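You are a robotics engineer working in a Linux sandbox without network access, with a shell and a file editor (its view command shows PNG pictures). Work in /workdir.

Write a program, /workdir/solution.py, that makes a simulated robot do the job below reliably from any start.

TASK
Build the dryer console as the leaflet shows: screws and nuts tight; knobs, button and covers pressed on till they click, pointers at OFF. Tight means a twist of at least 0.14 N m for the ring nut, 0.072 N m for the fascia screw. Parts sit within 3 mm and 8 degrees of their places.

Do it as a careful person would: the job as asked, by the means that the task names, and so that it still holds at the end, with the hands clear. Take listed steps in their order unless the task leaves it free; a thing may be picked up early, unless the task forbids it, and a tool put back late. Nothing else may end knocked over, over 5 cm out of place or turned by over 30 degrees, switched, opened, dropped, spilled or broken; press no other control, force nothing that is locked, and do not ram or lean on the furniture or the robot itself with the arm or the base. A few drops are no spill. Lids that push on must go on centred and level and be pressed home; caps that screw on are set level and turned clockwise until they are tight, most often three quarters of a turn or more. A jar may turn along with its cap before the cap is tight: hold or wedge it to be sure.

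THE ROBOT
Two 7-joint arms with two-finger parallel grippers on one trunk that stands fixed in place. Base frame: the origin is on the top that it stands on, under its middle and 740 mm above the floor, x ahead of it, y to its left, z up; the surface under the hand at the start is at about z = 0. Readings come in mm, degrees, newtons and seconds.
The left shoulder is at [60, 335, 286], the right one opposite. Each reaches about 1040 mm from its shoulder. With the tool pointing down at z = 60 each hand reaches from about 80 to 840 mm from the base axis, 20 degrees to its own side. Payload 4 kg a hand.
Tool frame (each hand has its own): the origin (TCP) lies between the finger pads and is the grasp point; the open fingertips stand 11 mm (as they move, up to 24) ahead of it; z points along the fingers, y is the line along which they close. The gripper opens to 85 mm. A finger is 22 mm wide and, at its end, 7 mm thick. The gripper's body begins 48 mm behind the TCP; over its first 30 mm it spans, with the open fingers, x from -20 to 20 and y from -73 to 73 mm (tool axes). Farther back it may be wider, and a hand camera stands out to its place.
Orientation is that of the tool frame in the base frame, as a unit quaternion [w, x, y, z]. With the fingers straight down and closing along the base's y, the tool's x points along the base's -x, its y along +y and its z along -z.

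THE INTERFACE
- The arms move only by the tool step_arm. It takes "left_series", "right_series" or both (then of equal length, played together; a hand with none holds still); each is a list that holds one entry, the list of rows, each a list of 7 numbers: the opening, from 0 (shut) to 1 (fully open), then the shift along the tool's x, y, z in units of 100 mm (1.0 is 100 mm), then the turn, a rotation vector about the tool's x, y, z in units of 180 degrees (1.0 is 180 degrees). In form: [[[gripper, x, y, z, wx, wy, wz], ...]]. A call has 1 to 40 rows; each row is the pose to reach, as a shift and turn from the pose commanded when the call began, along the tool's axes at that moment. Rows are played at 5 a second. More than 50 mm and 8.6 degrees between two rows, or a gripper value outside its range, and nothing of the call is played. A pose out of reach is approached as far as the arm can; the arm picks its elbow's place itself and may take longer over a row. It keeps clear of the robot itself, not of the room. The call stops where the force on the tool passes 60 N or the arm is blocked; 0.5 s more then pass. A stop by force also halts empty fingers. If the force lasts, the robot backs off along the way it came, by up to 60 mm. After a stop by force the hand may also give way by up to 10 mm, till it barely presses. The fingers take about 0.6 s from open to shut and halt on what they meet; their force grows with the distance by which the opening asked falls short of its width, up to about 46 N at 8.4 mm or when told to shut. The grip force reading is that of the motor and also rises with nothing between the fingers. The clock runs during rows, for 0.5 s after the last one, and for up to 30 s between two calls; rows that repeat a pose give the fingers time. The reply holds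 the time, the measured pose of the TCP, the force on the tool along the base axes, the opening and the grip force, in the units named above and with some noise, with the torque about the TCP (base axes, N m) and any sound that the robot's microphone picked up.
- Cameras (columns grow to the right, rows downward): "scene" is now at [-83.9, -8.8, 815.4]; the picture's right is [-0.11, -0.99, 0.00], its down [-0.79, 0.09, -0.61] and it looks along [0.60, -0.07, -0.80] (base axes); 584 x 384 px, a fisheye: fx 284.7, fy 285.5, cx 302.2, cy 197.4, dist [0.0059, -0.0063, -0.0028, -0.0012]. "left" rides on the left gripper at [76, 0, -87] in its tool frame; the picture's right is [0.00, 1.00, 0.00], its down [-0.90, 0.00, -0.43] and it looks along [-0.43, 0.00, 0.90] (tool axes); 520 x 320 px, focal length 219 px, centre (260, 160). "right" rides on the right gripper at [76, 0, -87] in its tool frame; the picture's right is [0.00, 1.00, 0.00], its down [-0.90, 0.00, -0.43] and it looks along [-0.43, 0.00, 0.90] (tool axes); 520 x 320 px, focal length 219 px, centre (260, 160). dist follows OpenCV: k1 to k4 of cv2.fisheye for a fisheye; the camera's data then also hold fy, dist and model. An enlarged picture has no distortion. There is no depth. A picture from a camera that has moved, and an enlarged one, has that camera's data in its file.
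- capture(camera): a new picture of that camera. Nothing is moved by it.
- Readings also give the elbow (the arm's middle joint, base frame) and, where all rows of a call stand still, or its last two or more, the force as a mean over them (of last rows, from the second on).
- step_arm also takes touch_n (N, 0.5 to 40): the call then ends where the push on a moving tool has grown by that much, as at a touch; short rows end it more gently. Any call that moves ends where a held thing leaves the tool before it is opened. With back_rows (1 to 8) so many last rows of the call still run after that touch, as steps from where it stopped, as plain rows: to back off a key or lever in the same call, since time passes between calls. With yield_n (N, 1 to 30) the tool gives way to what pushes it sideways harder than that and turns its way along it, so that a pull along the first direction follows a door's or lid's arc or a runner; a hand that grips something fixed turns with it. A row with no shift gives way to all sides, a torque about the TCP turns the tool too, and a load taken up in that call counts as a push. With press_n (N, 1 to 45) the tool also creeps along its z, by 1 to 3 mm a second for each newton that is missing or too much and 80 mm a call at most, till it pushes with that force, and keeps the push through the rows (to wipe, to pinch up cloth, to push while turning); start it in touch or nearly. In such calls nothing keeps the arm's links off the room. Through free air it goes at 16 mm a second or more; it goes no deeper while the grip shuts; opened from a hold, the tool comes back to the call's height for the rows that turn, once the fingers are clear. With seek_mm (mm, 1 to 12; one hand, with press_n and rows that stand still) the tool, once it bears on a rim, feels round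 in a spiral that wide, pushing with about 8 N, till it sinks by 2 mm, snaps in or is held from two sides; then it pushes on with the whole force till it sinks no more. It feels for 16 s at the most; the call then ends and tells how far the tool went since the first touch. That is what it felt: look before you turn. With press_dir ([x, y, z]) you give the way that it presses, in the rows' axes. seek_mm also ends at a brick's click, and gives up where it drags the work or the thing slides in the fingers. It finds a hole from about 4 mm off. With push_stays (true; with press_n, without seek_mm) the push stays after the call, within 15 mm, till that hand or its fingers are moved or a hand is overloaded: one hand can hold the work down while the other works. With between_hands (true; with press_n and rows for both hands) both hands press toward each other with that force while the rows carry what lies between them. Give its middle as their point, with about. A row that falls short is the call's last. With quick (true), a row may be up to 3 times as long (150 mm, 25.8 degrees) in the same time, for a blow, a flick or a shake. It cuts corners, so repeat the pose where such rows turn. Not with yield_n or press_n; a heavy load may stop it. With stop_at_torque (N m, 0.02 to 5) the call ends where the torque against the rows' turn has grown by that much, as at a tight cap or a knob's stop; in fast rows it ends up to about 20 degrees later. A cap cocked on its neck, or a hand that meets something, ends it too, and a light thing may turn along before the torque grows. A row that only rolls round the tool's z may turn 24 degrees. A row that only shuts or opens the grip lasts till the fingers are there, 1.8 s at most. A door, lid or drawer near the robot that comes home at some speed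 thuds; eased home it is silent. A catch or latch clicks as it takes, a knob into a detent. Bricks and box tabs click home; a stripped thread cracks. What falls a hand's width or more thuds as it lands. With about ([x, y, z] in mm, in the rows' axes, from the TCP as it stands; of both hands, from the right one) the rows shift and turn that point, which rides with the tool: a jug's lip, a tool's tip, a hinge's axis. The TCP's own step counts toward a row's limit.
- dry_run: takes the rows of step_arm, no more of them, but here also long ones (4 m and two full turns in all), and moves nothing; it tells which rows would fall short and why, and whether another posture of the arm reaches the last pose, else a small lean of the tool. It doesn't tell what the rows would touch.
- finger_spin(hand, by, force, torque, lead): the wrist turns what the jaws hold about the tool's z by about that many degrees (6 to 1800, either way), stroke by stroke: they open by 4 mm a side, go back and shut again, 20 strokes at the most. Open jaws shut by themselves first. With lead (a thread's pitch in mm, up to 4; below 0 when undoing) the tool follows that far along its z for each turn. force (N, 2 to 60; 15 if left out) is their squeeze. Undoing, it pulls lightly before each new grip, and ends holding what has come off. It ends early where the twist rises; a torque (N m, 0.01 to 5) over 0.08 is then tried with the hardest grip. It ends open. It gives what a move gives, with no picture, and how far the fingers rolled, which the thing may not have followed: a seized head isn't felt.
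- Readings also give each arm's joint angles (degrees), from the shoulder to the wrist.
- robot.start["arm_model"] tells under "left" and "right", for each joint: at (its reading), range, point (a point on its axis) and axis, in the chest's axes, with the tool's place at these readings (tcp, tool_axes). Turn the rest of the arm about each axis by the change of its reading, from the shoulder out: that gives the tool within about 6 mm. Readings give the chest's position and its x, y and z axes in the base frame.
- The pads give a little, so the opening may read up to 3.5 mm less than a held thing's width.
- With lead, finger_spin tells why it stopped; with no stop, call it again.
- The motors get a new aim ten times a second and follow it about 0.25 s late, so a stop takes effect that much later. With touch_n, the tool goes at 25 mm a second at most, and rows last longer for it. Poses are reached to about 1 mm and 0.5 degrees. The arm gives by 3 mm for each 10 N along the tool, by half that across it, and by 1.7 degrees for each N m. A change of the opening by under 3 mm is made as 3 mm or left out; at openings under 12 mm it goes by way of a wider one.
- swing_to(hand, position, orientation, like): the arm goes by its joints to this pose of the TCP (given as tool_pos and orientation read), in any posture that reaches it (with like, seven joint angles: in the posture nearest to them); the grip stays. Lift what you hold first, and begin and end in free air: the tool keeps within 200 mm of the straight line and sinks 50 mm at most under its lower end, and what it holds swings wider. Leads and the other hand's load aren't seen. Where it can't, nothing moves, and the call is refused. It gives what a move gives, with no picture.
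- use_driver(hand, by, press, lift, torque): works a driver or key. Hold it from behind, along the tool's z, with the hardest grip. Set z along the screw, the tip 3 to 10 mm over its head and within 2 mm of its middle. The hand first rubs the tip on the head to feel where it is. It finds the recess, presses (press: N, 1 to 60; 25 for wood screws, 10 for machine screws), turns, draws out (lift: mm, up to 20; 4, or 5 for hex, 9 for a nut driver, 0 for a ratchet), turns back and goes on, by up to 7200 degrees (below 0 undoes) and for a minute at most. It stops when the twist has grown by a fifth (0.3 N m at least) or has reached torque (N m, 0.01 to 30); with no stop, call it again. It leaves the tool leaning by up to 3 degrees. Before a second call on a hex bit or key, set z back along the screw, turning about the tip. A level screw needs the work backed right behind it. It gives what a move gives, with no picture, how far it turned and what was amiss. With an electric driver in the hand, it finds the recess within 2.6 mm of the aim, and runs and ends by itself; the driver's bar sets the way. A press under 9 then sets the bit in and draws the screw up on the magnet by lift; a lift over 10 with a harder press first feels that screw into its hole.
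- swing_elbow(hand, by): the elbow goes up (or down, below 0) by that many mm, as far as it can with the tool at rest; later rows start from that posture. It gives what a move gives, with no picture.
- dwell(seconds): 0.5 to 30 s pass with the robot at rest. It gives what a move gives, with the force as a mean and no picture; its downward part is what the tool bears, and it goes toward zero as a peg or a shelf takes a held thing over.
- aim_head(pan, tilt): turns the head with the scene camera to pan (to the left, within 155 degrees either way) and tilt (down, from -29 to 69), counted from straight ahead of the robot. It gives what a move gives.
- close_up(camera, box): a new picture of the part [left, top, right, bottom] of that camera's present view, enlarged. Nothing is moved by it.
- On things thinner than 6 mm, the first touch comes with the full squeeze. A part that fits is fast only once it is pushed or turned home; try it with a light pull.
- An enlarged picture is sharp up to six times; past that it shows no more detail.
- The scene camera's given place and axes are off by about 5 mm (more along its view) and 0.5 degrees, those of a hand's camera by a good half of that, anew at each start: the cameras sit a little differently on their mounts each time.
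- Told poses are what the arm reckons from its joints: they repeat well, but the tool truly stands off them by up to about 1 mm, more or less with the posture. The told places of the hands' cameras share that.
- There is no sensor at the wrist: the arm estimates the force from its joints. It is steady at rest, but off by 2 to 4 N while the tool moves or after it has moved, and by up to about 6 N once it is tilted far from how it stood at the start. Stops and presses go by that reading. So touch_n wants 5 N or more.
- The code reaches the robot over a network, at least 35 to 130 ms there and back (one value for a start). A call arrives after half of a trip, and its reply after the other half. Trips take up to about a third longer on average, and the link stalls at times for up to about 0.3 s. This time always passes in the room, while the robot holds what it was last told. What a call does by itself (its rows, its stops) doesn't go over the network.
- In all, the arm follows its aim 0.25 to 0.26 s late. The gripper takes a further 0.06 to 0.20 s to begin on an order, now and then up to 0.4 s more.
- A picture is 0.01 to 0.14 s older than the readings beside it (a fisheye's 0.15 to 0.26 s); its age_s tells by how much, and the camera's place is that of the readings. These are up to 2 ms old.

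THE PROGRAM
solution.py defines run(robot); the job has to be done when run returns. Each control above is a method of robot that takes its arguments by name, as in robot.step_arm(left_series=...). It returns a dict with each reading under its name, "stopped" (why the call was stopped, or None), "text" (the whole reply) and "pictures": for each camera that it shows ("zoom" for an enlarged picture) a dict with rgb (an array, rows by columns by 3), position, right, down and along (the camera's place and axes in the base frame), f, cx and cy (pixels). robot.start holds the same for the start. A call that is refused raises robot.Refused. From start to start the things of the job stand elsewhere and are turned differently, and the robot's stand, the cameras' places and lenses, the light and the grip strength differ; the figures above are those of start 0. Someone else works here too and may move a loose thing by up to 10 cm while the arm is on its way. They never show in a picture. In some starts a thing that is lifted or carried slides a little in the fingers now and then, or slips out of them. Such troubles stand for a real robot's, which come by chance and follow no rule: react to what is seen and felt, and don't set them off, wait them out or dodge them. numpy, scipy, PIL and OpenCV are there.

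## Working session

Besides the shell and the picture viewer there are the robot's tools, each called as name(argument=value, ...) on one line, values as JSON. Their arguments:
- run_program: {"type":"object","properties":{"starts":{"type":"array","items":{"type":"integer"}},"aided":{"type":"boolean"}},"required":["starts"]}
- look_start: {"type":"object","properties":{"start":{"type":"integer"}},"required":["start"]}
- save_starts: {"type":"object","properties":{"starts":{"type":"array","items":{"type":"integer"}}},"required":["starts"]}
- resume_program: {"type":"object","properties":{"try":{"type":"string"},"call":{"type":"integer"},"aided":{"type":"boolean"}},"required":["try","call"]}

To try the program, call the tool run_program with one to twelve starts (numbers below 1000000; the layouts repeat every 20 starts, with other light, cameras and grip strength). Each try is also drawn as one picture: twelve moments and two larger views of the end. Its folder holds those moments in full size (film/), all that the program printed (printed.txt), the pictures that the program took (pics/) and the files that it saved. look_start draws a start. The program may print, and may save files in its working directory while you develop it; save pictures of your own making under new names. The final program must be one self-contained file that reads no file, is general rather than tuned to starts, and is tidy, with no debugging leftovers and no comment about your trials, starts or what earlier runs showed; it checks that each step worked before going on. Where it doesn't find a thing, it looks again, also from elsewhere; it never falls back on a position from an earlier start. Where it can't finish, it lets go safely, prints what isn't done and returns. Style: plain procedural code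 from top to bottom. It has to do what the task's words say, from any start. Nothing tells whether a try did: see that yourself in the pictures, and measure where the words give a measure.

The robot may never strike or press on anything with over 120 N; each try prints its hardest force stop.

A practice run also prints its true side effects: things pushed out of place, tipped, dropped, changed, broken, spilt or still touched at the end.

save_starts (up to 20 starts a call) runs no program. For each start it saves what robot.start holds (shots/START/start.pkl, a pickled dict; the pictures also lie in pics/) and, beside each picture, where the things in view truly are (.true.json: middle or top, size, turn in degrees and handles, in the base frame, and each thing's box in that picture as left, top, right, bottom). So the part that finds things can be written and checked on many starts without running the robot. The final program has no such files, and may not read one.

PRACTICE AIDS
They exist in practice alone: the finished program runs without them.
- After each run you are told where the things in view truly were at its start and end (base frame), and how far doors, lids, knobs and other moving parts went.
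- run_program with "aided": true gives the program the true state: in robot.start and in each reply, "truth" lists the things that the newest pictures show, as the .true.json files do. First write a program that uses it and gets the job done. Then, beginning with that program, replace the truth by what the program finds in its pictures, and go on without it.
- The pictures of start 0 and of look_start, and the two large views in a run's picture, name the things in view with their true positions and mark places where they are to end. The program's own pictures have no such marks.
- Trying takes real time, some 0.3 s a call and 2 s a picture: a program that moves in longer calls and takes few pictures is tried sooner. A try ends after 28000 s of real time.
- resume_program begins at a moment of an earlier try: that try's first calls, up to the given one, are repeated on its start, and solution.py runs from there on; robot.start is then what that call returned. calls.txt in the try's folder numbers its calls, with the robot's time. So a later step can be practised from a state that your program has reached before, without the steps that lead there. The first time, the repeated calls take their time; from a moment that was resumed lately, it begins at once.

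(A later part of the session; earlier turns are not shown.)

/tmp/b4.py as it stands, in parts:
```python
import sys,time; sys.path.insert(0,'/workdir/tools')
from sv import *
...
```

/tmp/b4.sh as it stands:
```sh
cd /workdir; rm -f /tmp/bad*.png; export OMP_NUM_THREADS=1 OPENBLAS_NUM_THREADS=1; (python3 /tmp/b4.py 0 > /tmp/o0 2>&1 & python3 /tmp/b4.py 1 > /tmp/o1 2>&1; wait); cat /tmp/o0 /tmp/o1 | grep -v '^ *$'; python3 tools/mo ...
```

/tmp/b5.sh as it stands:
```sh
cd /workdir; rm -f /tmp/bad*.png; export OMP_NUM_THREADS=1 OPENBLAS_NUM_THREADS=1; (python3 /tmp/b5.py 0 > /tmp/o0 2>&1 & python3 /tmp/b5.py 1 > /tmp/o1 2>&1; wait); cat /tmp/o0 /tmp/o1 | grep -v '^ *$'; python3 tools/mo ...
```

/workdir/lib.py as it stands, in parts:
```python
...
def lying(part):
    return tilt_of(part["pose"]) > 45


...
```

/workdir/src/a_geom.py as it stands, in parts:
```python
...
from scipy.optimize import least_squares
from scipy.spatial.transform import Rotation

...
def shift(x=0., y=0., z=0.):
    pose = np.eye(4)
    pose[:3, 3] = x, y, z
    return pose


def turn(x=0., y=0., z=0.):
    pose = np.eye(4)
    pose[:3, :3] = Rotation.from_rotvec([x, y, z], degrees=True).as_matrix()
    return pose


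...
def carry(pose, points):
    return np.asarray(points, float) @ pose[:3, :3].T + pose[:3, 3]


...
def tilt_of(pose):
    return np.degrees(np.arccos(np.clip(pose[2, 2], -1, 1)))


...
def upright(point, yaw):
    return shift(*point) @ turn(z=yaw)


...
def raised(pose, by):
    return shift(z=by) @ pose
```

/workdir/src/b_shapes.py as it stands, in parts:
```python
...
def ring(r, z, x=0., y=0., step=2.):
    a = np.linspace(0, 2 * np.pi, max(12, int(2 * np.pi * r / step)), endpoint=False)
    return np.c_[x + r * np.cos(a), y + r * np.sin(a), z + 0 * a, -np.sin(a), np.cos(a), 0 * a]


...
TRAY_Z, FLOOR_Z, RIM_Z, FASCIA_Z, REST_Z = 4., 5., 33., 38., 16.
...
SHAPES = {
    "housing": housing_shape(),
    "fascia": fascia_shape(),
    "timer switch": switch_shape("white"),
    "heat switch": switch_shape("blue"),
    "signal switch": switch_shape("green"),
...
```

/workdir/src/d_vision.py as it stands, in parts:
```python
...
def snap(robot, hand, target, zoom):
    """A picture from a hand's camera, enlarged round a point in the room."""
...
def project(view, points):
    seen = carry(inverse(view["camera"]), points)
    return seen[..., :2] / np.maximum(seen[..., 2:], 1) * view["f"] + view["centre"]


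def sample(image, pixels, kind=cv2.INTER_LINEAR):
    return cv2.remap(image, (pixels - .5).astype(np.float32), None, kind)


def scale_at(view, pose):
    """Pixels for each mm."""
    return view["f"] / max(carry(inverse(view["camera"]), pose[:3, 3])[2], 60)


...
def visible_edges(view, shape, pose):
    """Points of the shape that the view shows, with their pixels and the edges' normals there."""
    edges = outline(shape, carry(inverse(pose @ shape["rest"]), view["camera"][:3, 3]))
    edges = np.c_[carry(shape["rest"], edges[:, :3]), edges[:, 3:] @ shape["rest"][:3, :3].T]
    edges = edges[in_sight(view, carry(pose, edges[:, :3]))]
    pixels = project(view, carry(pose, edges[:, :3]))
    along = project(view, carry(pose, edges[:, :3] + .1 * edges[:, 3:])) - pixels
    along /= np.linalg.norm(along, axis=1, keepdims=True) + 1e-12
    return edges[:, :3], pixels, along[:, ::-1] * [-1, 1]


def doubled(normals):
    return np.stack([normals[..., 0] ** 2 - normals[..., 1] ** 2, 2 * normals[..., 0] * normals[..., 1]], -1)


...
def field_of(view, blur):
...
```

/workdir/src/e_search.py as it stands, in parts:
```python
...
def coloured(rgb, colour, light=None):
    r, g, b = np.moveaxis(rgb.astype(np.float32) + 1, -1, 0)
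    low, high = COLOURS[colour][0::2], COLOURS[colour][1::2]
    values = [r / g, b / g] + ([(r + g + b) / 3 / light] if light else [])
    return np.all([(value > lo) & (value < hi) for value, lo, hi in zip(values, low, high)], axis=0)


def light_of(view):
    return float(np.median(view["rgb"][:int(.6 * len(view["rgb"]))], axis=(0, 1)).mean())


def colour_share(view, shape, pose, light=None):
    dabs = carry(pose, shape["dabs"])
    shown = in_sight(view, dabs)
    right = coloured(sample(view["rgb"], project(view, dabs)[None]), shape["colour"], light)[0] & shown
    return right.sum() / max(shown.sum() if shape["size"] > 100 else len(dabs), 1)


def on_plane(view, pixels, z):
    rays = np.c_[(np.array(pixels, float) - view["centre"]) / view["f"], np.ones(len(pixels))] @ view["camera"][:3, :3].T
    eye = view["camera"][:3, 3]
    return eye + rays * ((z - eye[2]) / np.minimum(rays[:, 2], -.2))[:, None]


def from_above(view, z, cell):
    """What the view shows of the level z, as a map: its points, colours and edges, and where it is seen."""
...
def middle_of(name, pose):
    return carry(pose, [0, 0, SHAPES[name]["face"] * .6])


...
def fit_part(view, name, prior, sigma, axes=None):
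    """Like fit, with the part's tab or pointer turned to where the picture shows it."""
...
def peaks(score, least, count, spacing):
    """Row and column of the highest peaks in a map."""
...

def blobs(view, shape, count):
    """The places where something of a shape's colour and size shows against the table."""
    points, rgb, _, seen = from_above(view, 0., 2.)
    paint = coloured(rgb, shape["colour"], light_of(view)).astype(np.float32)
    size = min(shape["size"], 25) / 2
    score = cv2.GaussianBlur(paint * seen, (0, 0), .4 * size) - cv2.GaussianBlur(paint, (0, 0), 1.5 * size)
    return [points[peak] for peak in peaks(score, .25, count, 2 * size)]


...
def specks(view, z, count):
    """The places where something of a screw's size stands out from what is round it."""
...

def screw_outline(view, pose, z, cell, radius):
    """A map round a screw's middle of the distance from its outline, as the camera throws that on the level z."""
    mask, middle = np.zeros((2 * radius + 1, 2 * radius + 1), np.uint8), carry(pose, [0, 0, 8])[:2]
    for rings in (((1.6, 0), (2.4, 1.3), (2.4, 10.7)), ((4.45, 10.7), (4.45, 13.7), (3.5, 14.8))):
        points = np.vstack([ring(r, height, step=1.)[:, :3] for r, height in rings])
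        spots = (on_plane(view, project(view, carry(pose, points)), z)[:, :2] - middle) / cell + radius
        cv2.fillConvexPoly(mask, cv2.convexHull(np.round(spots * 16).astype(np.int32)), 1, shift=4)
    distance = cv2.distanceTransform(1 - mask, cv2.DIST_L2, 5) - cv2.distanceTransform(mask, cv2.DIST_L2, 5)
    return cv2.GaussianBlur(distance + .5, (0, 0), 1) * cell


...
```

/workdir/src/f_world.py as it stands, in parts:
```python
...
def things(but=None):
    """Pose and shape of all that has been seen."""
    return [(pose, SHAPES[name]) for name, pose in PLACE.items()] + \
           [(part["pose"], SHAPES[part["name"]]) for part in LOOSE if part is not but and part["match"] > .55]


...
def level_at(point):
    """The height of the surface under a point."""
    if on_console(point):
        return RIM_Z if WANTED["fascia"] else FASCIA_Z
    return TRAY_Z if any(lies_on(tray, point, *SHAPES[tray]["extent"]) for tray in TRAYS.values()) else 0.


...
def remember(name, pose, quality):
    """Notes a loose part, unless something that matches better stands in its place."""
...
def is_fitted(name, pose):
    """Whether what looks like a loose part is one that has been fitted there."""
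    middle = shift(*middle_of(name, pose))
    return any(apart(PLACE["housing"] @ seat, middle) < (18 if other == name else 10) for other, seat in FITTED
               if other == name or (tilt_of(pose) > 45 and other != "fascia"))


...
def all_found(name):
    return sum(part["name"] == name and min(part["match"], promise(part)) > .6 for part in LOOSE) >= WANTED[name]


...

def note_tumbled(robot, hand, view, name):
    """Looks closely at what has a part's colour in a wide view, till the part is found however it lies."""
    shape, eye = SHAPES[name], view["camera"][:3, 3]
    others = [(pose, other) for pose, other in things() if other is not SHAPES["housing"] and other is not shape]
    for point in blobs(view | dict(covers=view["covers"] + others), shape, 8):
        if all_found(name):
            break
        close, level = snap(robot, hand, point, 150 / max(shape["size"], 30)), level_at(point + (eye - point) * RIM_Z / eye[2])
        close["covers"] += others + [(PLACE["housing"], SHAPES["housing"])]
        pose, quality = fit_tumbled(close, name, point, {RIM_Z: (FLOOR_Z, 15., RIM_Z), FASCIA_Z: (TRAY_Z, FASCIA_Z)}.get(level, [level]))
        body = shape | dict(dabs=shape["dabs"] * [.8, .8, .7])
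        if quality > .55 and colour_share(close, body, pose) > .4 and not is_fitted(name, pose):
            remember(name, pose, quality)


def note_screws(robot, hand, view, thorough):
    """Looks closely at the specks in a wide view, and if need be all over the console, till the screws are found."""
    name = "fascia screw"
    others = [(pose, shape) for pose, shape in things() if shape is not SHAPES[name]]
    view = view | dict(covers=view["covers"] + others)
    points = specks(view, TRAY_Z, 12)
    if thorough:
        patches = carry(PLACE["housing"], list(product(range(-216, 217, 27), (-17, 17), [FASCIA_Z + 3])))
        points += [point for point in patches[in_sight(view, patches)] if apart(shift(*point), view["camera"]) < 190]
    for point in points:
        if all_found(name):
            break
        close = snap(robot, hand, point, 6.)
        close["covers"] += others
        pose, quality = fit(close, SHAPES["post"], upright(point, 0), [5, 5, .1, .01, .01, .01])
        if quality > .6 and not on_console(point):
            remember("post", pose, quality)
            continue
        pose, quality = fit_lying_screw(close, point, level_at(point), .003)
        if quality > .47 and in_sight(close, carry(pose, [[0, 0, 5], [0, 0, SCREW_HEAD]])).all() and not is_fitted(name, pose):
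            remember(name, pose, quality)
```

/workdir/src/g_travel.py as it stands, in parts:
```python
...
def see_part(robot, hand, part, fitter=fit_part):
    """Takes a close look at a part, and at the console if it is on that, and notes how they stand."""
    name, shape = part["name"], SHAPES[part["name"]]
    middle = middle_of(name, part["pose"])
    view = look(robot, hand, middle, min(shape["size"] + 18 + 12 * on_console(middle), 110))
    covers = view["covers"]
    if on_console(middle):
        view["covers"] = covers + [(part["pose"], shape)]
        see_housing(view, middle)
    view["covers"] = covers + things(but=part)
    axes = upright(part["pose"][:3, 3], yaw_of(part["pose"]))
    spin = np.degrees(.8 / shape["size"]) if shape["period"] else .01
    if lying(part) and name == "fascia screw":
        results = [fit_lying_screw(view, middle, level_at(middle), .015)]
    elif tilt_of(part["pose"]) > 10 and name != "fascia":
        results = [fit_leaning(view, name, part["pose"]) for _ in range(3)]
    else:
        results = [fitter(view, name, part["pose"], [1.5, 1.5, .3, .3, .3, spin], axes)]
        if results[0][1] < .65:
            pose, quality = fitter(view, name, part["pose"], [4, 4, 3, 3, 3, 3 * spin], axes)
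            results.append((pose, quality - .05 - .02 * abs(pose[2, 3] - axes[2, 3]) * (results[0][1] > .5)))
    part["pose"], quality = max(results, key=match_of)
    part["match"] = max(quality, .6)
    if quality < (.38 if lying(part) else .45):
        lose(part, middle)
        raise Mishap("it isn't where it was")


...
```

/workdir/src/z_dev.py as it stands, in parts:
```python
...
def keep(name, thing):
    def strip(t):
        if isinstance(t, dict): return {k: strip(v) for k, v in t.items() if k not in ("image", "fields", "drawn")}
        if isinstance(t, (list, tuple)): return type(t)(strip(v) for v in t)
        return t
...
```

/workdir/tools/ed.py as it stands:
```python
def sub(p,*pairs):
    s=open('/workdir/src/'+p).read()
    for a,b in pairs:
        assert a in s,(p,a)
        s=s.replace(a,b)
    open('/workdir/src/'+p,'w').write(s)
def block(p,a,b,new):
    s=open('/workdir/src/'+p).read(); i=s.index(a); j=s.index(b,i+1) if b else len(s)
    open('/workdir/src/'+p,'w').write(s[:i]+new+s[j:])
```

View /workdir/view/a.png

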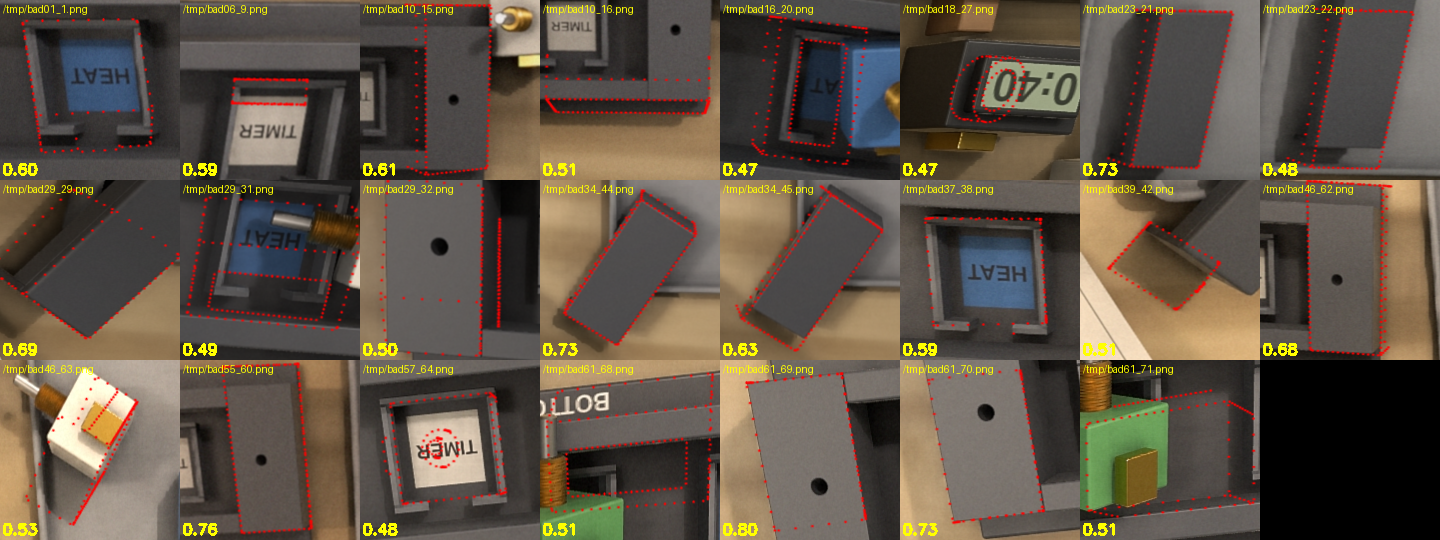

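```bash
cd /workdir && cat > /tmp/e3.py <<'E'
import sys; sys.path.insert(0,'/workdir/tools')
from ed import *
sub('a_geom.py',("from scipy.spatial.transform","from scipy.spatial import cKDTree\nfrom scipy.spatial.transform"))
sub('d_vision.py',('''    along /= np.linalg.norm(along, axis=1, keepdims=True) + 1e-12
    return edges[:, :3], pixels, along[:, ::-1] * [-1, 1]
''','''    normals = along[:, ::-1] * [-1, 1] / (np.linalg.norm(along, axis=1, keepdims=True) + 1e-12)
    new = view["is_new"](pixels, normals) if "is_new" in view else slice(None)
    return edges[new, :3], pixels[new], normals[new]


def apart_from(view, known, reach):
    """The view in which edges don't count that run within so many pixels of those of known things."""
    def marks(pixels, normals):
        return np.c_[pixels / reach, 1.5 * doubled(normals)]

    tree = cKDTree(np.vstack([marks(*visible_edges(view | dict(covers=[]), shape, pose)[1:]) for pose, shape in known]))
    return view | dict(covers=view["covers"][:1] + known, is_new=lambda *edges: tree.query(marks(*edges), distance_upper_bound=1)[0] > 1)
'''))
block('e_search.py',"def blobs(","def screw_outline",'''def specks(view, z, cell, colour=None):
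    """The places where something some ten cells wide stands out from what is round it: by its colour, or on bare ground."""
    points, rgb, _, seen = from_above(view, z, cell)
    ground = cv2.medianBlur(rgb, 21)
    bare = seen & (ground[..., 0] > .9 * ground[..., 1]) & (ground.mean(2) > .4 * light_of(view))
    counts = seen & coloured(rgb, colour, light_of(view)) if colour else cv2.erode(bare.astype(np.uint8), np.ones((3, 3)))
    contrast = np.linalg.norm(np.sqrt(rgb.astype(np.float32)) - np.sqrt(ground.astype(np.float32)), axis=2)
    contrast = cv2.GaussianBlur(contrast * counts, (0, 0), 2.5)
    steps = ring(13, 0, step=3.)[:13, :2].round().astype(int)
    score = contrast - 1.3 * np.max([np.minimum(np.roll(contrast, step, (0, 1)), np.roll(contrast, -step, (0, 1))) for step in steps], 0)
    if colour:
        score *= 3 / (1 + ((points - view["camera"][:3, 3])[..., :2] ** 2).sum(2) / 200 ** 2)
    return [points[peak] for peak in peaks(score, .5, 12, 9)]


def resting(name, attitude):
    """The pose of a part that lies in that attitude on the level 0, with its middle over the origin."""
    return shift(*-middle_of(name, attitude)[:2], -carry(attitude, SHAPES[name]["edges"][:, :3])[:, 2].min()) @ attitude


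def evidence(view, shape, pose, blur, offsets):
    """How much more of a shape's outline the picture bears out than chance would, at each of the offsets in pixels."""
    _, pixels, normals = visible_edges(view, shape, pose)
    if len(pixels) < 15:
        return np.zeros(len(offsets))
    scale = scale_at(view, pose)
    distinct = np.unique((pixels / (2.5 * scale)).round() @ [1, 1000], return_index=True)[1]
    field = sample(field_of(view, float(max(1., np.round(blur * scale)))), pixels[distinct] + offsets[:, None])
    return (np.clip((field * doubled(normals[distinct])).sum(2), 0, 1) - .3).sum(1)


def fit_leaning(view, name, prior):
    return fit_part(view, name, prior, [2, 2, 3.4, 5, 5, 4], shift(*middle_of(name, prior)))


def fit_tumbled(view, name, point, levels):
    """The pose and match of a part that leans or lies anyhow on one of the levels, about in line with a point."""
    shape, results, period = SHAPES[name], [], int(SHAPES[name]["period"]) or 1
    steps = np.array(list(product(range(-20, 21, 2), range(-20, 21, 2), [0])))
    for level, tilt, spin in product(levels, range(0, 181, 15), range(0, period, 45)):
        rest = raised(resting(name, turn(y=tilt) @ turn(z=spin)), level)
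        middle = on_plane(view, project(view, [point]), middle_of(name, rest)[2])[0]
        offsets = project(view, middle + steps) - project(view, middle)
        poses = [upright([*middle[:2], 0], yaw) @ rest for yaw in range(0, 360 if tilt % 180 else min(period, 45), 10)]
        scores = np.array([evidence(view, shape, pose, 1.3, offsets) for pose in poses])
        results.append((shift(*steps[scores.max(0).argmax()]) @ poses[scores.max(1).argmax()], scores.max()))
    results.sort(key=match_of)
    for count in (16, 6, 2):
        results = [fit_leaning(view, name, pose) for pose, _ in results[-count:]]
        results.sort(key=lambda result: evidence(view, shape, result[0], .5, np.zeros((1, 2))))
    pose, quality = results[-1]
    painted = colour_share(view, shape | dict(dabs=shape["dabs"] * [.8, .8, .7]), pose) > .4
    return pose, float(painted * min(quality, evidence(view, shape, pose, .5, np.zeros((1, 2)))[0] / (shape["size"] + 12)))


''')
block('f_world.py',"def note_tumbled(","def note_screws(",'''def seek_tumbled(view, name, point, but=None):
    """The pose and match of a part that has come to lie anyhow, about in line with a point."""
    level = level_at(on_plane(view, project(view, [point]), RIM_Z)[0])
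    levels = {RIM_Z: (FLOOR_Z + 1, 14., RIM_Z - 3), FASCIA_Z: (TRAY_Z, FASCIA_Z)}.get(level, [level + 1])
    pose, quality = fit_tumbled(apart_from(view, things(but), 3 * scale_at(view, shift(*point))), name, point, levels)
    return pose, quality * (not is_fitted(name, pose))


def note_tumbled(robot, hand, view, name):
    """Looks closely at what has a part's colour in a wide view, till the part is found however it lies."""
    shape = SHAPES[name]
    others = [thing for thing in things() if thing[1] is not SHAPES["housing"]]
    for point in specks(view | dict(covers=view["covers"] + others), 0., min(shape["size"], 35) / 6.5, shape["colour"]):
        if all_found(name):
            break
        pose, quality = seek_tumbled(snap(robot, hand, point, 150 / max(shape["size"], 30)), name, point)
        if quality > .48:
            remember(name, pose, quality)


''')
sub('f_world.py',("specks(view, TRAY_Z, 12)","specks(view, TRAY_Z, 1.)"))
sub('g_travel.py',('''    elif tilt_of(part["pose"]) > 10 and name != "fascia":
        results = [fit_leaning(view, name, part["pose"]) for _ in range(3)]
''','''    elif tilt_of(part["pose"]) > 7 and name != "fascia":
        results = [fit_leaning(view, name, fit_leaning(view, name, part["pose"])[0]) for _ in range(3)]
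'''),
('''    part["pose"], quality = max(results, key=match_of)
''','''    if max(map(match_of, results)) < .5 + .1 * lying(part) and not name.startswith("fascia"):
        pose, quality = seek_tumbled(view, name, middle, part)
        results.append((pose, quality - .08))
    part["pose"], quality = max(results, key=match_of)
'''),
('''    if quality < (.38 if lying(part) else .45):''','''    if quality < (.38 if lying(part) and name == "fascia screw" else .45):'''))
sub('z_dev.py',('''("image", "fields", "drawn")''','''("image", "fields", "drawn", "is_new")'''))
E
python3 /tmp/e3.py; ./build.sh; echo > /tmp/ft.py
sed -i -E 's/fit_tumbled\(v,name,(point|b),.*level\+2\]\)\)/seek_tumbled(v,name,\1)/' /tmp/b4.py /tmp/b5.py; bash /tmp/b4.sh;  timeout 420 bash /tmp/b5.sh
```

```text
Traceback (most recent call last):
  File "/tmp/b4.py", line 23, in <module>
    print(f"{i}:{q:.2f}/{evidence(v,shape,pose,.5)[0]/shape['size']:.1f}" if ok else f"\nBAD {i} {name} q={q:.2f} col {col:.1f} e={e} tilt {tilt_of(pose):.0f}/{d['t'].get('tilt',0)} {time.time()-t:.0f}s\n",end=' ',flush=True)
                         ~~~~~~~~^^^^^^^^^^^^^^^^^
TypeError: evidence() missing 1 required positional argument: 'offsets'
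Traceback (most recent call last):
  File "/tmp/b4.py", line 23, in <module>
    print(f"{i}:{q:.2f}/{evidence(v,shape,pose,.5)[0]/shape['size']:.1f}" if ok else f"\nBAD {i} {name} q={q:.2f} col {col:.1f} e={e} tilt {tilt_of(pose):.0f}/{d['t'].get('tilt',0)} {time.time()-t:.0f}s\n",end=' ',flush=True)
                         ~~~~~~~~^^^^^^^^^^^^^^^^^
TypeError: evidence() missing 1 required positional argument: 'offsets'
Traceback (most recent call last):
  File "/tmp/b5.py", line 19, in <module>
    print(f"{i} {name[:6]} q{q:.2f} c{col:.1f} e{evidence(v,shape,pose,.5)[0]/shape['size']:.1f};",end=' ',flush=True)
                                                 ~~~~~~~~^^^^^^^^^^^^^^^^^
TypeError: evidence() missing 1 required positional argument: 'offsets'
Traceback (most recent call last):
  File "/tmp/b5.py", line 19, in <module>
    print(f"{i} {name[:6]} q{q:.2f} c{col:.1f} e{evidence(v,shape,pose,.5)[0]/shape['size']:.1f};",end=' ',flush=True)
                                                 ~~~~~~~~^^^^^^^^^^^^^^^^^
TypeError: evidence() missing 1 required positional argument: 'offsets'Traceback (most recent call last):
  File "/workdir/tools/mont.py", line 16, in <module>
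    mont(sys.argv[4:],sys.argv[1],int(sys.argv[2]),float(sys.argv[3]))
    ~~~~^^^^^^^^^^^^^^^^^^^^^^^^^^^^^^^^^^^^^^^^^^^^^^^^^^^^^^^^^^^^^^
  File "/workdir/tools/mont.py", line 4, in mont
    ims=[Image.open(f).convert('RGB') if isinstance(f,str) else Image.fromarray(f) for f in files]
         ~~~~~~~~~~^^^
    fp = builtins.open(filename, "rb")
FileNotFoundError: [Errno 2] No such file or directory: '/tmp/bad*.png'
Traceback (most recent call last):
  File "/workdir/tools/mont.py", line 16, in <module>
    mont(sys.argv[4:],sys.argv[1],int(sys.argv[2]),float(sys.argv[3]))
    ~~~~^^^^^^^^^^^^^^^^^^^^^^^^^^^^^^^^^^^^^^^^^^^^^^^^^^^^^^^^^^^^^^
  File "/workdir/tools/mont.py", line 4, in mont
    ims=[Image.open(f).convert('RGB') if isinstance(f,str) else Image.fromarray(f) for f in files]
         ~~~~~~~~~~^^^
FileNotFoundError: [Errno 2] No such file or directory: '/tmp/bad*.png'
```

```bash
cd /workdir; ls; ls src tools; wc -l src/*.py; cat build.sh; ls runs | tail -20
```

```text
__pycache__
build.sh
lib.py
old
pics
runs
shots
solution.py
src
start0
tools
view
src:
a_geom.py
b_shapes.py
c_motion.py
d_vision.py
e_search.py
f_world.py
g_travel.py
h_handle.py
i_job.py
t_a.py
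t_drop.py
z_dev.py

tools:
base.py
bundle.py
chk.py
ed.py
lg.sh
m.sh
m1.py
m2.py
m3.py
meas.py
mont.py
mv.py
sc.py
sc_old.py
sd.py
sf.py
sm.py
st.sh
sv.py
t10.py
t11.py
t12.py
t8.py
t9.py
vv.sh
   103 src/a_geom.py
   212 src/b_shapes.py
   134 src/c_motion.py
   265 src/d_vision.py
   252 src/e_search.py
   184 src/f_world.py
   198 src/g_travel.py
   382 src/h_handle.py
    85 src/i_job.py
    21 src/t_a.py
     8 src/t_drop.py
   124 src/z_dev.py
  1968 total
#!/bin/bash
cd /workdir/src; cat [a-r]_*.py > ../lib.py; cat ../lib.py "$@" > ../solution.py; python3 -m py_compile ../solution.py
029_start16
029_start17
029_start18
029_start19
029_start3
029_start6
030_start17
031_start19
032_start13
033_start32
033_start33
033_start35
033_start37
034_start37
035_start1
035_start14
035_start2
035_start5
035_start7
035_start9
```

```bash
cd /workdir; cat src/a_geom.py src/b_shapes.py
```

```text
"""Builds the dryer console as its leaflet shows.

Lengths are in mm, angles in degrees, forces in N. A pose is a 4 x 4 matrix. Every part has its origin
in the middle of its foot; its x runs along the console toward the start button, its y toward OFF.
"""
from collections import Counter
from functools import cache
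from itertools import product

import cv2
import numpy as np
from scipy.optimize import least_squares
from scipy.spatial import cKDTree
from scipy.spatial.transform import Rotation

HANDS = ("left", "right")
SIDE = {"left": 1, "right": -1}
SHOULDER = {"left": np.array([60., 335., 286.]), "right": np.array([60., -335., 286.])}
UPPER_ARM, FOREARM, WRIST_TO_TCP = 420.8, 314.4, 309.5
DOWN = np.diag([-1., 1., -1., 1.])

READINGS = {}   # the newest readings of the robot
GRIP = {}       # the opening last asked of each hand
MOUNT = {}      # each hand camera's pose in its tool frame: as told, and as measured
PLACE = {}      # where the housing, the trays and the leaflet were last seen
LOOSE = []      # the loose parts that have been seen: name, pose and match of each
LOST = []       # places where a part went missing and that haven't been searched since
FAILED = []     # name and pose of the part at each attempt that failed
FITTED = []     # name and seat of each part that has been fitted
WANTED = {}     # how many parts of each name are still to be fitted
RANDOM = np.random.default_rng(0)


class Mishap(Exception):
    """An attempt went wrong; another may do better."""


class Trouble(Exception):
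    """A step can't be done."""


# ---------------------------------------------------------------- poses

def shift(x=0., y=0., z=0.):
    pose = np.eye(4)
    pose[:3, 3] = x, y, z
    return pose


def turn(x=0., y=0., z=0.):
    pose = np.eye(4)
    pose[:3, :3] = Rotation.from_rotvec([x, y, z], degrees=True).as_matrix()
    return pose


def inverse(pose):
    return np.linalg.inv(pose)


def carry(pose, points):
    return np.asarray(points, float) @ pose[:3, :3].T + pose[:3, 3]


def as_vector(pose):
    return np.r_[pose[:3, 3], Rotation.from_matrix(pose[:3, :3]).as_rotvec(degrees=True)]


def as_pose(vector):
    return shift(*vector[:3]) @ turn(*vector[3:])


def wrap(angle, period=360.):
    return (angle + period / 2) % period - period / 2


def bearing(vector):
    return np.degrees(np.arctan2(vector[1], vector[0]))


def yaw_of(pose):
    return bearing(pose[:3, 0])


def tilt_of(pose):
    return np.degrees(np.arccos(np.clip(pose[2, 2], -1, 1)))


def angle_between(a, b):
    return np.linalg.norm(as_vector(inverse(a) @ b)[3:])


def upright(point, yaw):
    return shift(*point) @ turn(z=yaw)


def apart(a, b):
    return np.linalg.norm(a[:2, 3] - b[:2, 3])


def raised(pose, by):
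    return shift(z=by) @ pose


# ---------------------------------------------------------------- shapes
# An edge is a row of points with their directions. Blocks and drums hide what lies behind them.

def line(a, b, step=2.5, margin=1.2):
    a, b = np.array(a, float), np.array(b, float)
    length = np.linalg.norm(b - a)
    along = np.linspace(margin, length - margin, max(2, int(length / step)))
    return np.c_[a + np.outer(along, b - a) / length, np.tile((b - a) / length, (len(along), 1))]


def frame(hx, hy, z, x=0., y=0., step=2.5, margin=1.2):
    corners = [(x - hx, y - hy, z), (x + hx, y - hy, z), (x + hx, y + hy, z), (x - hx, y + hy, z)]
    return np.vstack([line(corners[i - 1], corners[i], step, margin) for i in range(4)])


def ring(r, z, x=0., y=0., step=2.):
    a = np.linspace(0, 2 * np.pi, max(12, int(2 * np.pi * r / step)), endpoint=False)
    return np.c_[x + r * np.cos(a), y + r * np.sin(a), z + 0 * a, -np.sin(a), np.cos(a), 0 * a]


def cage(hx, hy, z0, z1):
    posts = [line((x, y, z0), (x, y, z1), 4.) for x in (-hx, hx) for y in (-hy, hy)]
    return np.vstack([frame(hx, hy, z0, step=4.), frame(hx, hy, z1)] + posts)


def make_shape(edges, blocks=(), drums=(), face=0., period=360., size=20., colour=None, dabs=(), tilt=.3):
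    """face: height of the edges that it is searched by; period: the turn after which they look the same;
    dabs: points that have its colour; tilt: how far it may lean where it lies."""
    cell = float(np.clip(size / 19, 1., 4.))
    play = [max(cell, 1.5), max(cell, 1.5), 1.5 + tilt / 2, tilt, tilt, np.degrees(cell / size) if period else .01]
    return dict(edges=np.vstack(edges), blocks=list(blocks), drums=list(drums), face=face, period=period, rest=np.eye(4),
                size=size, colour=colour, dabs=np.array(dabs, float).reshape(-1, 3), cell=cell, play=play)


def solid(blocks):
    return dict(blocks=blocks, drums=[], rest=np.eye(4))


def dabs_round(r, z):
    return ring(r, z, step=9.)[:, :3]


def tip_length(width):
    """How far the fingertips stand ahead of the TCP at this opening."""
    return np.sqrt(57.15 ** 2 - (width / 2 - 5.9) ** 2) - 32.75


def gripper_blocks(width):
    half, tip = width / 2, tip_length(width)
    blocks = [(-38, 38, -42, 42, -160, -62), (-20, 20, -74, 74, -80, -46)]
    for x, inner, outer, back, front in ((11.8, half - .3, half + 7.3, tip - 40, tip),
                                         (11.8, half + 5, half + 17, tip - 45, tip - 8),
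                                         (16, half, half + 28, tip - 70, tip - 35),
                                         (20.5, min(half, 6 + half / 2), half + 24, -62, tip - 48)):
        blocks += [(-x, x, inner, outer, back, front), (-x, x, -outer, -inner, back, front)]
    return blocks


@cache
def hand_points(width):
    """Points on the outside of the fingers, the gripper, its camera and the wrist, in the tool frame."""
    half, tip = width / 2, tip_length(width)
    cuts = [(6.5, 0, 7, 0), (9.6, 0, 7, 1.5), (11, 0, 7, 5), (11, 0, 7, 14), (11, 0, 7, 26), (7.5, 7, 11.5, 6),
            (7.5, 7, 14, 13), (7.5, 7, 14, 26), (14, 0, 32, 43)]
    points = [frame(hx, (outer - inner) / 2, tip - back, 0, side * (half + (inner + outer) / 2), 2.3, 0.)
              for hx, inner, outer, back in cuts for side in (-1, 1)]
    boxes = [(18, 64 + half / 4, -65, 0), (17, 20, -85, 85), (27, 45, -140, 65)] + [(12, 22, z, -40) for z in (-85, -100, -122)]
    points += [frame(*box, step=10., margin=0.) for box in boxes] + [ring(44, z, step=20.) for z in range(-100, -350, -60)]
    return np.vstack(points)[:, :3]


def finger_shape(width):
    """The outline that the two fingertips show to the hand's camera, in the tool frame."""
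    tip, edges = tip_length(width), []
    for side in (-1, 1):
        inner, outer = side * width / 2, side * (width / 2 + 6.5)
        edges += [line((10.27, inner, tip - 2.4), (10.27, outer, tip - 2.4), .3),
                  line((11, outer, tip - 4), (11, outer, tip - 14), .8),
                  line((6, inner, tip), (-6, inner, tip), 1.), line((-11, inner, tip - 4), (-11, inner, tip - 31), 1.5)]
        a = np.radians(np.linspace(100, 170, 6))
        edges.append(np.c_[5 * np.cos(a) - 6, inner + 0 * a, tip - 5 + 5 * np.sin(a), -np.sin(a), 0 * a, np.cos(a)])
    return make_shape(edges)


SEAT_X = {"timer switch": -155.2, "heat switch": -82., "signal switch": -8.8,
          "buzzer": 48.2, "time display": 108.1, "start switch": 168.1}
ROTARY = ("timer switch", "heat switch", "signal switch")
TAB_Y = dict.fromkeys(ROTARY, 20.5) | {"time display": 17.5}
KEYED = (*TAB_Y, "housing", "fascia", "control knob")
SCREW_X = 212.
TRAYS = {"left": "knob tray", "right": "switch tray"}
WORK_AREA = np.array([(150., -850.), (850., 480.)])
TRAY_Z, FLOOR_Z, RIM_Z, FASCIA_Z, REST_Z = 4., 5., 33., 38., 16.
SEAT_Z = dict.fromkeys(SEAT_X, FLOOR_Z) | {"fascia": RIM_Z, "fascia screw": 27.5, "ring nut": FASCIA_Z, "start button": 40.5,
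                                           "control knob": 40., "end cover": 26.}

# The leaflet's steps: each part with its seat on the housing.
SWITCH_X, ENDS_X = [SEAT_X[name] for name in ROTARY], [-SCREW_X, SCREW_X]
STEPS = [(name, shift(x, 0, SEAT_Z[name])) for name, places in (
    *((name, [x]) for name, x in SEAT_X.items()), ("fascia", [0]), ("fascia screw", ENDS_X), ("ring nut", SWITCH_X),
    ("start button", [SEAT_X["start switch"]]), ("control knob", SWITCH_X), ("end cover", ENDS_X)) for x in places]

SCREW_HEAD = 12.2                                   # from a screw's tip to the middle of its head
LYING_SCREW = shift(z=4.65) @ turn(y=-76) @ shift(z=-SCREW_HEAD)    # its head over the origin, its tip toward x
BOARD = shift(z=5) @ turn(x=60)                     # the leaflet's board, from the left end of its foot


def housing_shape():
    edges = [frame(229.8, 35.7, RIM_Z, step=4.), frame(198.2, 26.3, RIM_Z, step=4.)]
    edges += [line((-230, y, 3.8), (230, y, 3.8), 8.) for y in (-47.8, 47.8)]
    edges += [ring(2.78, RIM_Z, x, step=1.) for x in (-SCREW_X, SCREW_X)]
    edges += [ring(r, 13.4, SEAT_X["buzzer"], step=3.) for r in (11.34, 14.6)]
    pockets = [(name, 17.25, 17.25) for name in ROTARY] + [("time display", 22.3, 14.25), ("start switch", 11.3, 11.3)]
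    for name, hx, hy in pockets:
        edges += [frame(hx + wall, hy + wall, z, SEAT_X[name], step=3., margin=2.) for wall, z in ((0, 13.2), (3.3, 13.4))]
    edges += [frame(13.15, 13.15, 3.9, SEAT_X[name], step=3.) for name in ROTARY]
    walls = [(-230, 230, 26.2, 35.8, 0, RIM_Z), (-230, 230, -35.8, -26.2, 0, RIM_Z),
             (198.1, 230, -35.8, 35.8, 0, RIM_Z), (-230, -198.1, -35.8, 35.8, 0, RIM_Z), (-230, 230, -48, 48, 0, 3.8)]
    return make_shape(edges, walls, face=RIM_Z, period=180., size=235., colour="dark",
                      dabs=[(x, y, RIM_Z) for x in range(-220, 221, 20) for y in (-31, 31)])


def fascia_shape():
    edges = [frame(222, 29, 5, step=4.), frame(18, 10, 5, SEAT_X["time display"]), ring(5, 5, SEAT_X["start switch"], step=1.5)]
    edges += [ring(6.7, 5, SEAT_X[name], step=1.5) for name in ROTARY] + [ring(3, 5, x, step=1.) for x in (-SCREW_X, SCREW_X)]
    edges += [ring(1.15, 5, SEAT_X["buzzer"] + x, y) for x, y in [(0, 0), *ring(6, 0, step=4.)[::2, :2]]]
    return make_shape(edges, [(-222, 222, -29, 29, 0, 5)], face=5., period=180., size=225., colour="cream",
                      dabs=[(x, y, 5) for x in range(-210, 211, 20) for y in (-15, 15)])


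def switch_shape(colour):
    edges = [cage(16.7, 16.7, .25, 27.9), ring(5.9, 42), ring(2.2, 56), frame(6.2, 3, 16.2, y=19.8)]
    return make_shape(edges, [(-16.9, 16.9, -16.9, 16.9, 0, 28), (-6.3, 6.3, 16, 23, 4, 16.3)],
                      [(0, 0, 6, 28, 42), (0, 0, 3, 43, 55.3)], 27.9, 90., 26., colour, dabs_round(13, 28))


def cover_shape():
    edges = [frame(17.65, 39.65, 22), ring(8, 12), ring(4.8, 12)] + [line((x, -36, 12), (x, 36, 12), 5.) for x in (-17.65, 17.65)]
    edges += [line((-17.65, y, 0), (17.65, y, 0), 4.) for y in (-39.65, 39.65)]
    edges += [line((x, y, 0), (x, y, 22), 4.) for x in (-17.65, 17.65) for y in (-39.65, 39.65)]
    blocks = [(-17.8, 17.8, -39.8, 39.8, 12, 22), (-17.8, 17.8, 36.7, 39.8, 0, 22), (-17.8, 17.8, -39.8, -36.7, 0, 22)]
    return make_shape(edges, blocks, [], 22., 180., 45., "dark", [(x, y, 22) for x in (-10, 10) for y in range(-30, 31, 15)], 4.)


def tray_shape(hx, hy, tools, z=12.):
    edges = [frame(hx - d, hy - d, z, step=6., margin=14.) for d in (0., 2.6)]
    rims = [(-hx, hx, y - 2, y + 2, 0, z) for y in (2 - hy, hy - 2)] + [(x - 2, x + 2, -hy, hy, 0, z) for x in (2 - hx, hx - 2)]
    return make_shape(edges, rims + tools, [], z, 180., 190.) | dict(extent=(hx, hy))


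SHAPES = {
    "housing": housing_shape(),
    "fascia": fascia_shape(),
    "timer switch": switch_shape("white"),
    "heat switch": switch_shape("blue"),
    "signal switch": switch_shape("green"),
    "buzzer": make_shape([ring(10.95, .2), ring(10.95, 25), ring(2, 26)], [], [(0, 0, 11, 0, 25)],
                         25., 0., 12., "orange", dabs_round(7, 26)),
    "time display": make_shape([cage(21.8, 13.7, .25, 27.8), frame(16.05, 7.05, 33.1, step=1.5)],
                               [(-21.9, 21.9, -13.9, 13.9, 0, 27.9), (-17.4, 17.4, -9.2, 9.2, 28, 33), (-6.3, 6.3, 13, 20, 4, 16.3)],
                               [], 30.5, 180., 27., "dark", [(x, y, 28) for x in (-20, -10, 0, 10, 20) for y in (-11.5, 11.5)]),
    "start switch": make_shape([cage(10.8, 10.8, .25, 27.8), ring(3.6, 43)], [(-10.9, 10.9, -10.9, 10.9, 0, 27.9)],
                               [(0, 0, 4, 28, 42.5)], 27.8, 90., 16., "red", dabs_round(8, 28)),
    "end cover": cover_shape(),
    "ring nut": make_shape([ring(r, z) for r in (10.6, 6.8) for z in (0, 8.1)], [], [(0, 0, 10.6, 0, 8.1)],
                           8., 0., 12., "grey", dabs_round(8.7, 8)),
    "control knob": make_shape([ring(12.7, 0), ring(17.8, 0), ring(17.8, 7.9), ring(15.7, 23.7), ring(13.9, 25.9)], [],
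                               [(0, 0, 17.8, 0, 7.9), (0, 0, 15.6, 7.9, 23.7), (0, 0, 13.9, 23.7, 25.9)],
                               24., 0., 19., "dark", dabs_round(10, 26)),
    "start button": make_shape([ring(4.6, 0), ring(10.9, 0), ring(10.9, 11.3), ring(9.4, 12.9)], [],
                               [(0, 0, 10.9, 0, 11.3), (0, 0, 9.4, 11.3, 12.9)], 12., 0., 12., "green", dabs_round(6, 13)),
    "fascia screw": make_shape([ring(r, z, step=1.) for r, z in ((1.6, 0), (4.45, 10.7), (4.45, 13.7), (3.5, 14.8))], [],
                               [(0, 0, 2.4, 1.3, 10.7), (0, 0, 4.45, 10.7, 13.7), (0, 0, 3.5, 13.7, 14.8)], 14., 0., 10.),
    "post": make_shape([ring(7.75, 0), ring(7.75, 13.5), ring(2.6, 13.5, step=1.)], [], [(0, 0, 7.75, 0, 13.5)], 13.5, 0., 9.),
    "knob tray": tray_shape(94, 164.5, [(43, 75, -125, -18, 0, 34), (55, 62, -18, 80, 0, 18)]),
    "switch tray": tray_shape(89, 164, []),
    "leaflet": make_shape([frame(210, 148.5, 0, -210, 148.5, 5.)], [(-420, 0, 0, 297, -170, 0)], size=400.) | dict(rest=BOARD),
}

TABLE = solid([(-2000, 2000, -2000, 2000, -50, -5)]) | dict(size=2000.)

# How each part is handled. width: between the pads; tips: the height at which the fingertips grasp it; yaws: of the
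# hand on it; asides: how far off the pads' middle it may be held; mouth and stop: its heights over its seat where it
# meets the seat's mouth and where it comes to a stop.
ALL_ROUND, ASIDES, LEANS = range(0, 360, 15), (0, 3, -3, 7, -7), (0, 12, -12, 24, -24, 36, -36)
HANDLING = {name: dict(zip(("width", "tips", "yaws", "asides", "mouth", "stop"), row), base=np.eye(4)) for name, *row in (
    *((name, 33.9, 15., (90, 270), ASIDES, 8.5, 0.) for name in ROTARY),
    ("buzzer", 21.8, 13., ALL_ROUND, ASIDES, 8.5, 0.),
    ("time display", 43.9, 15., (90, 270), ASIDES, 8.5, 0.),
    ("start switch", 21.8, 16., (0, 90, 180, 270), ASIDES, 8.5, 0.),
    ("fascia", 58., .7, (0, 180), ASIDES, 15., 0.),
    ("fascia screw", 8.7, 7., ALL_ROUND, ASIDES, 10.5, 5.5),
    ("ring nut", 21.2, 1., ALL_ROUND, ASIDES, 9., 4.5),
    ("start button", 21.6, 4., ALL_ROUND, ASIDES, 7.5, 3.),
    ("control knob", 31.9, 12., ALL_ROUND, ASIDES, 21., 3.),
    ("end cover", 36., 13., (90, 270), (0, 14, -14, 24, -24), 7., 3.4))}

# A screw on its side is taken across its head, and stood in a hole by laying the hand over. Where that can't be done,
# it is taken in any manner that is free and laid on the fascia first.
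BY_ITS_HEAD = HANDLING["fascia screw"] | dict(tips=.7, yaws=(0, 180), base=inverse(LYING_SCREW))
BY_ITS_SHANK = BY_ITS_HEAD | dict(width=4.8, asides=(0,), base=inverse(LYING_SCREW) @ shift(x=13))
ANYHOW = BY_ITS_HEAD | dict(width=14.5, yaws=ALL_ROUND, base=inverse(LYING_SCREW) @ shift(x=4))
SCREW_ON_ITS_SIDE = [BY_ITS_HEAD | dict(lean=lean, asides=asides, goals=["seat"])
                     for lean, asides in ((-8, (4.5, 6.5)), (-3, (6, 8.5)), (-14, (2.5,)))] \
    + [how | dict(lean=lean, goals=["fascia"]) for lean in LEANS[:5] for how in (BY_ITS_HEAD, BY_ITS_SHANK, ANYHOW)]

# Any other part that has toppled is taken with the hand leaning by the first angle, turned up by the second and set on
# a tray, where it rocks onto its foot. The girths, along its y and its x, leave room for a tab on either side.
RIGHTINGS = ((-35, 90), (-25, 85), (-12, 75), (0, 65), (55, 90), (35, 70), (0, 0))
GIRTHS = dict.fromkeys(ROTARY, (46., 46.)) | {"time display": (40., 44.), "end cover": (79., 36.), "control knob": (35.6, 35.6)}
```

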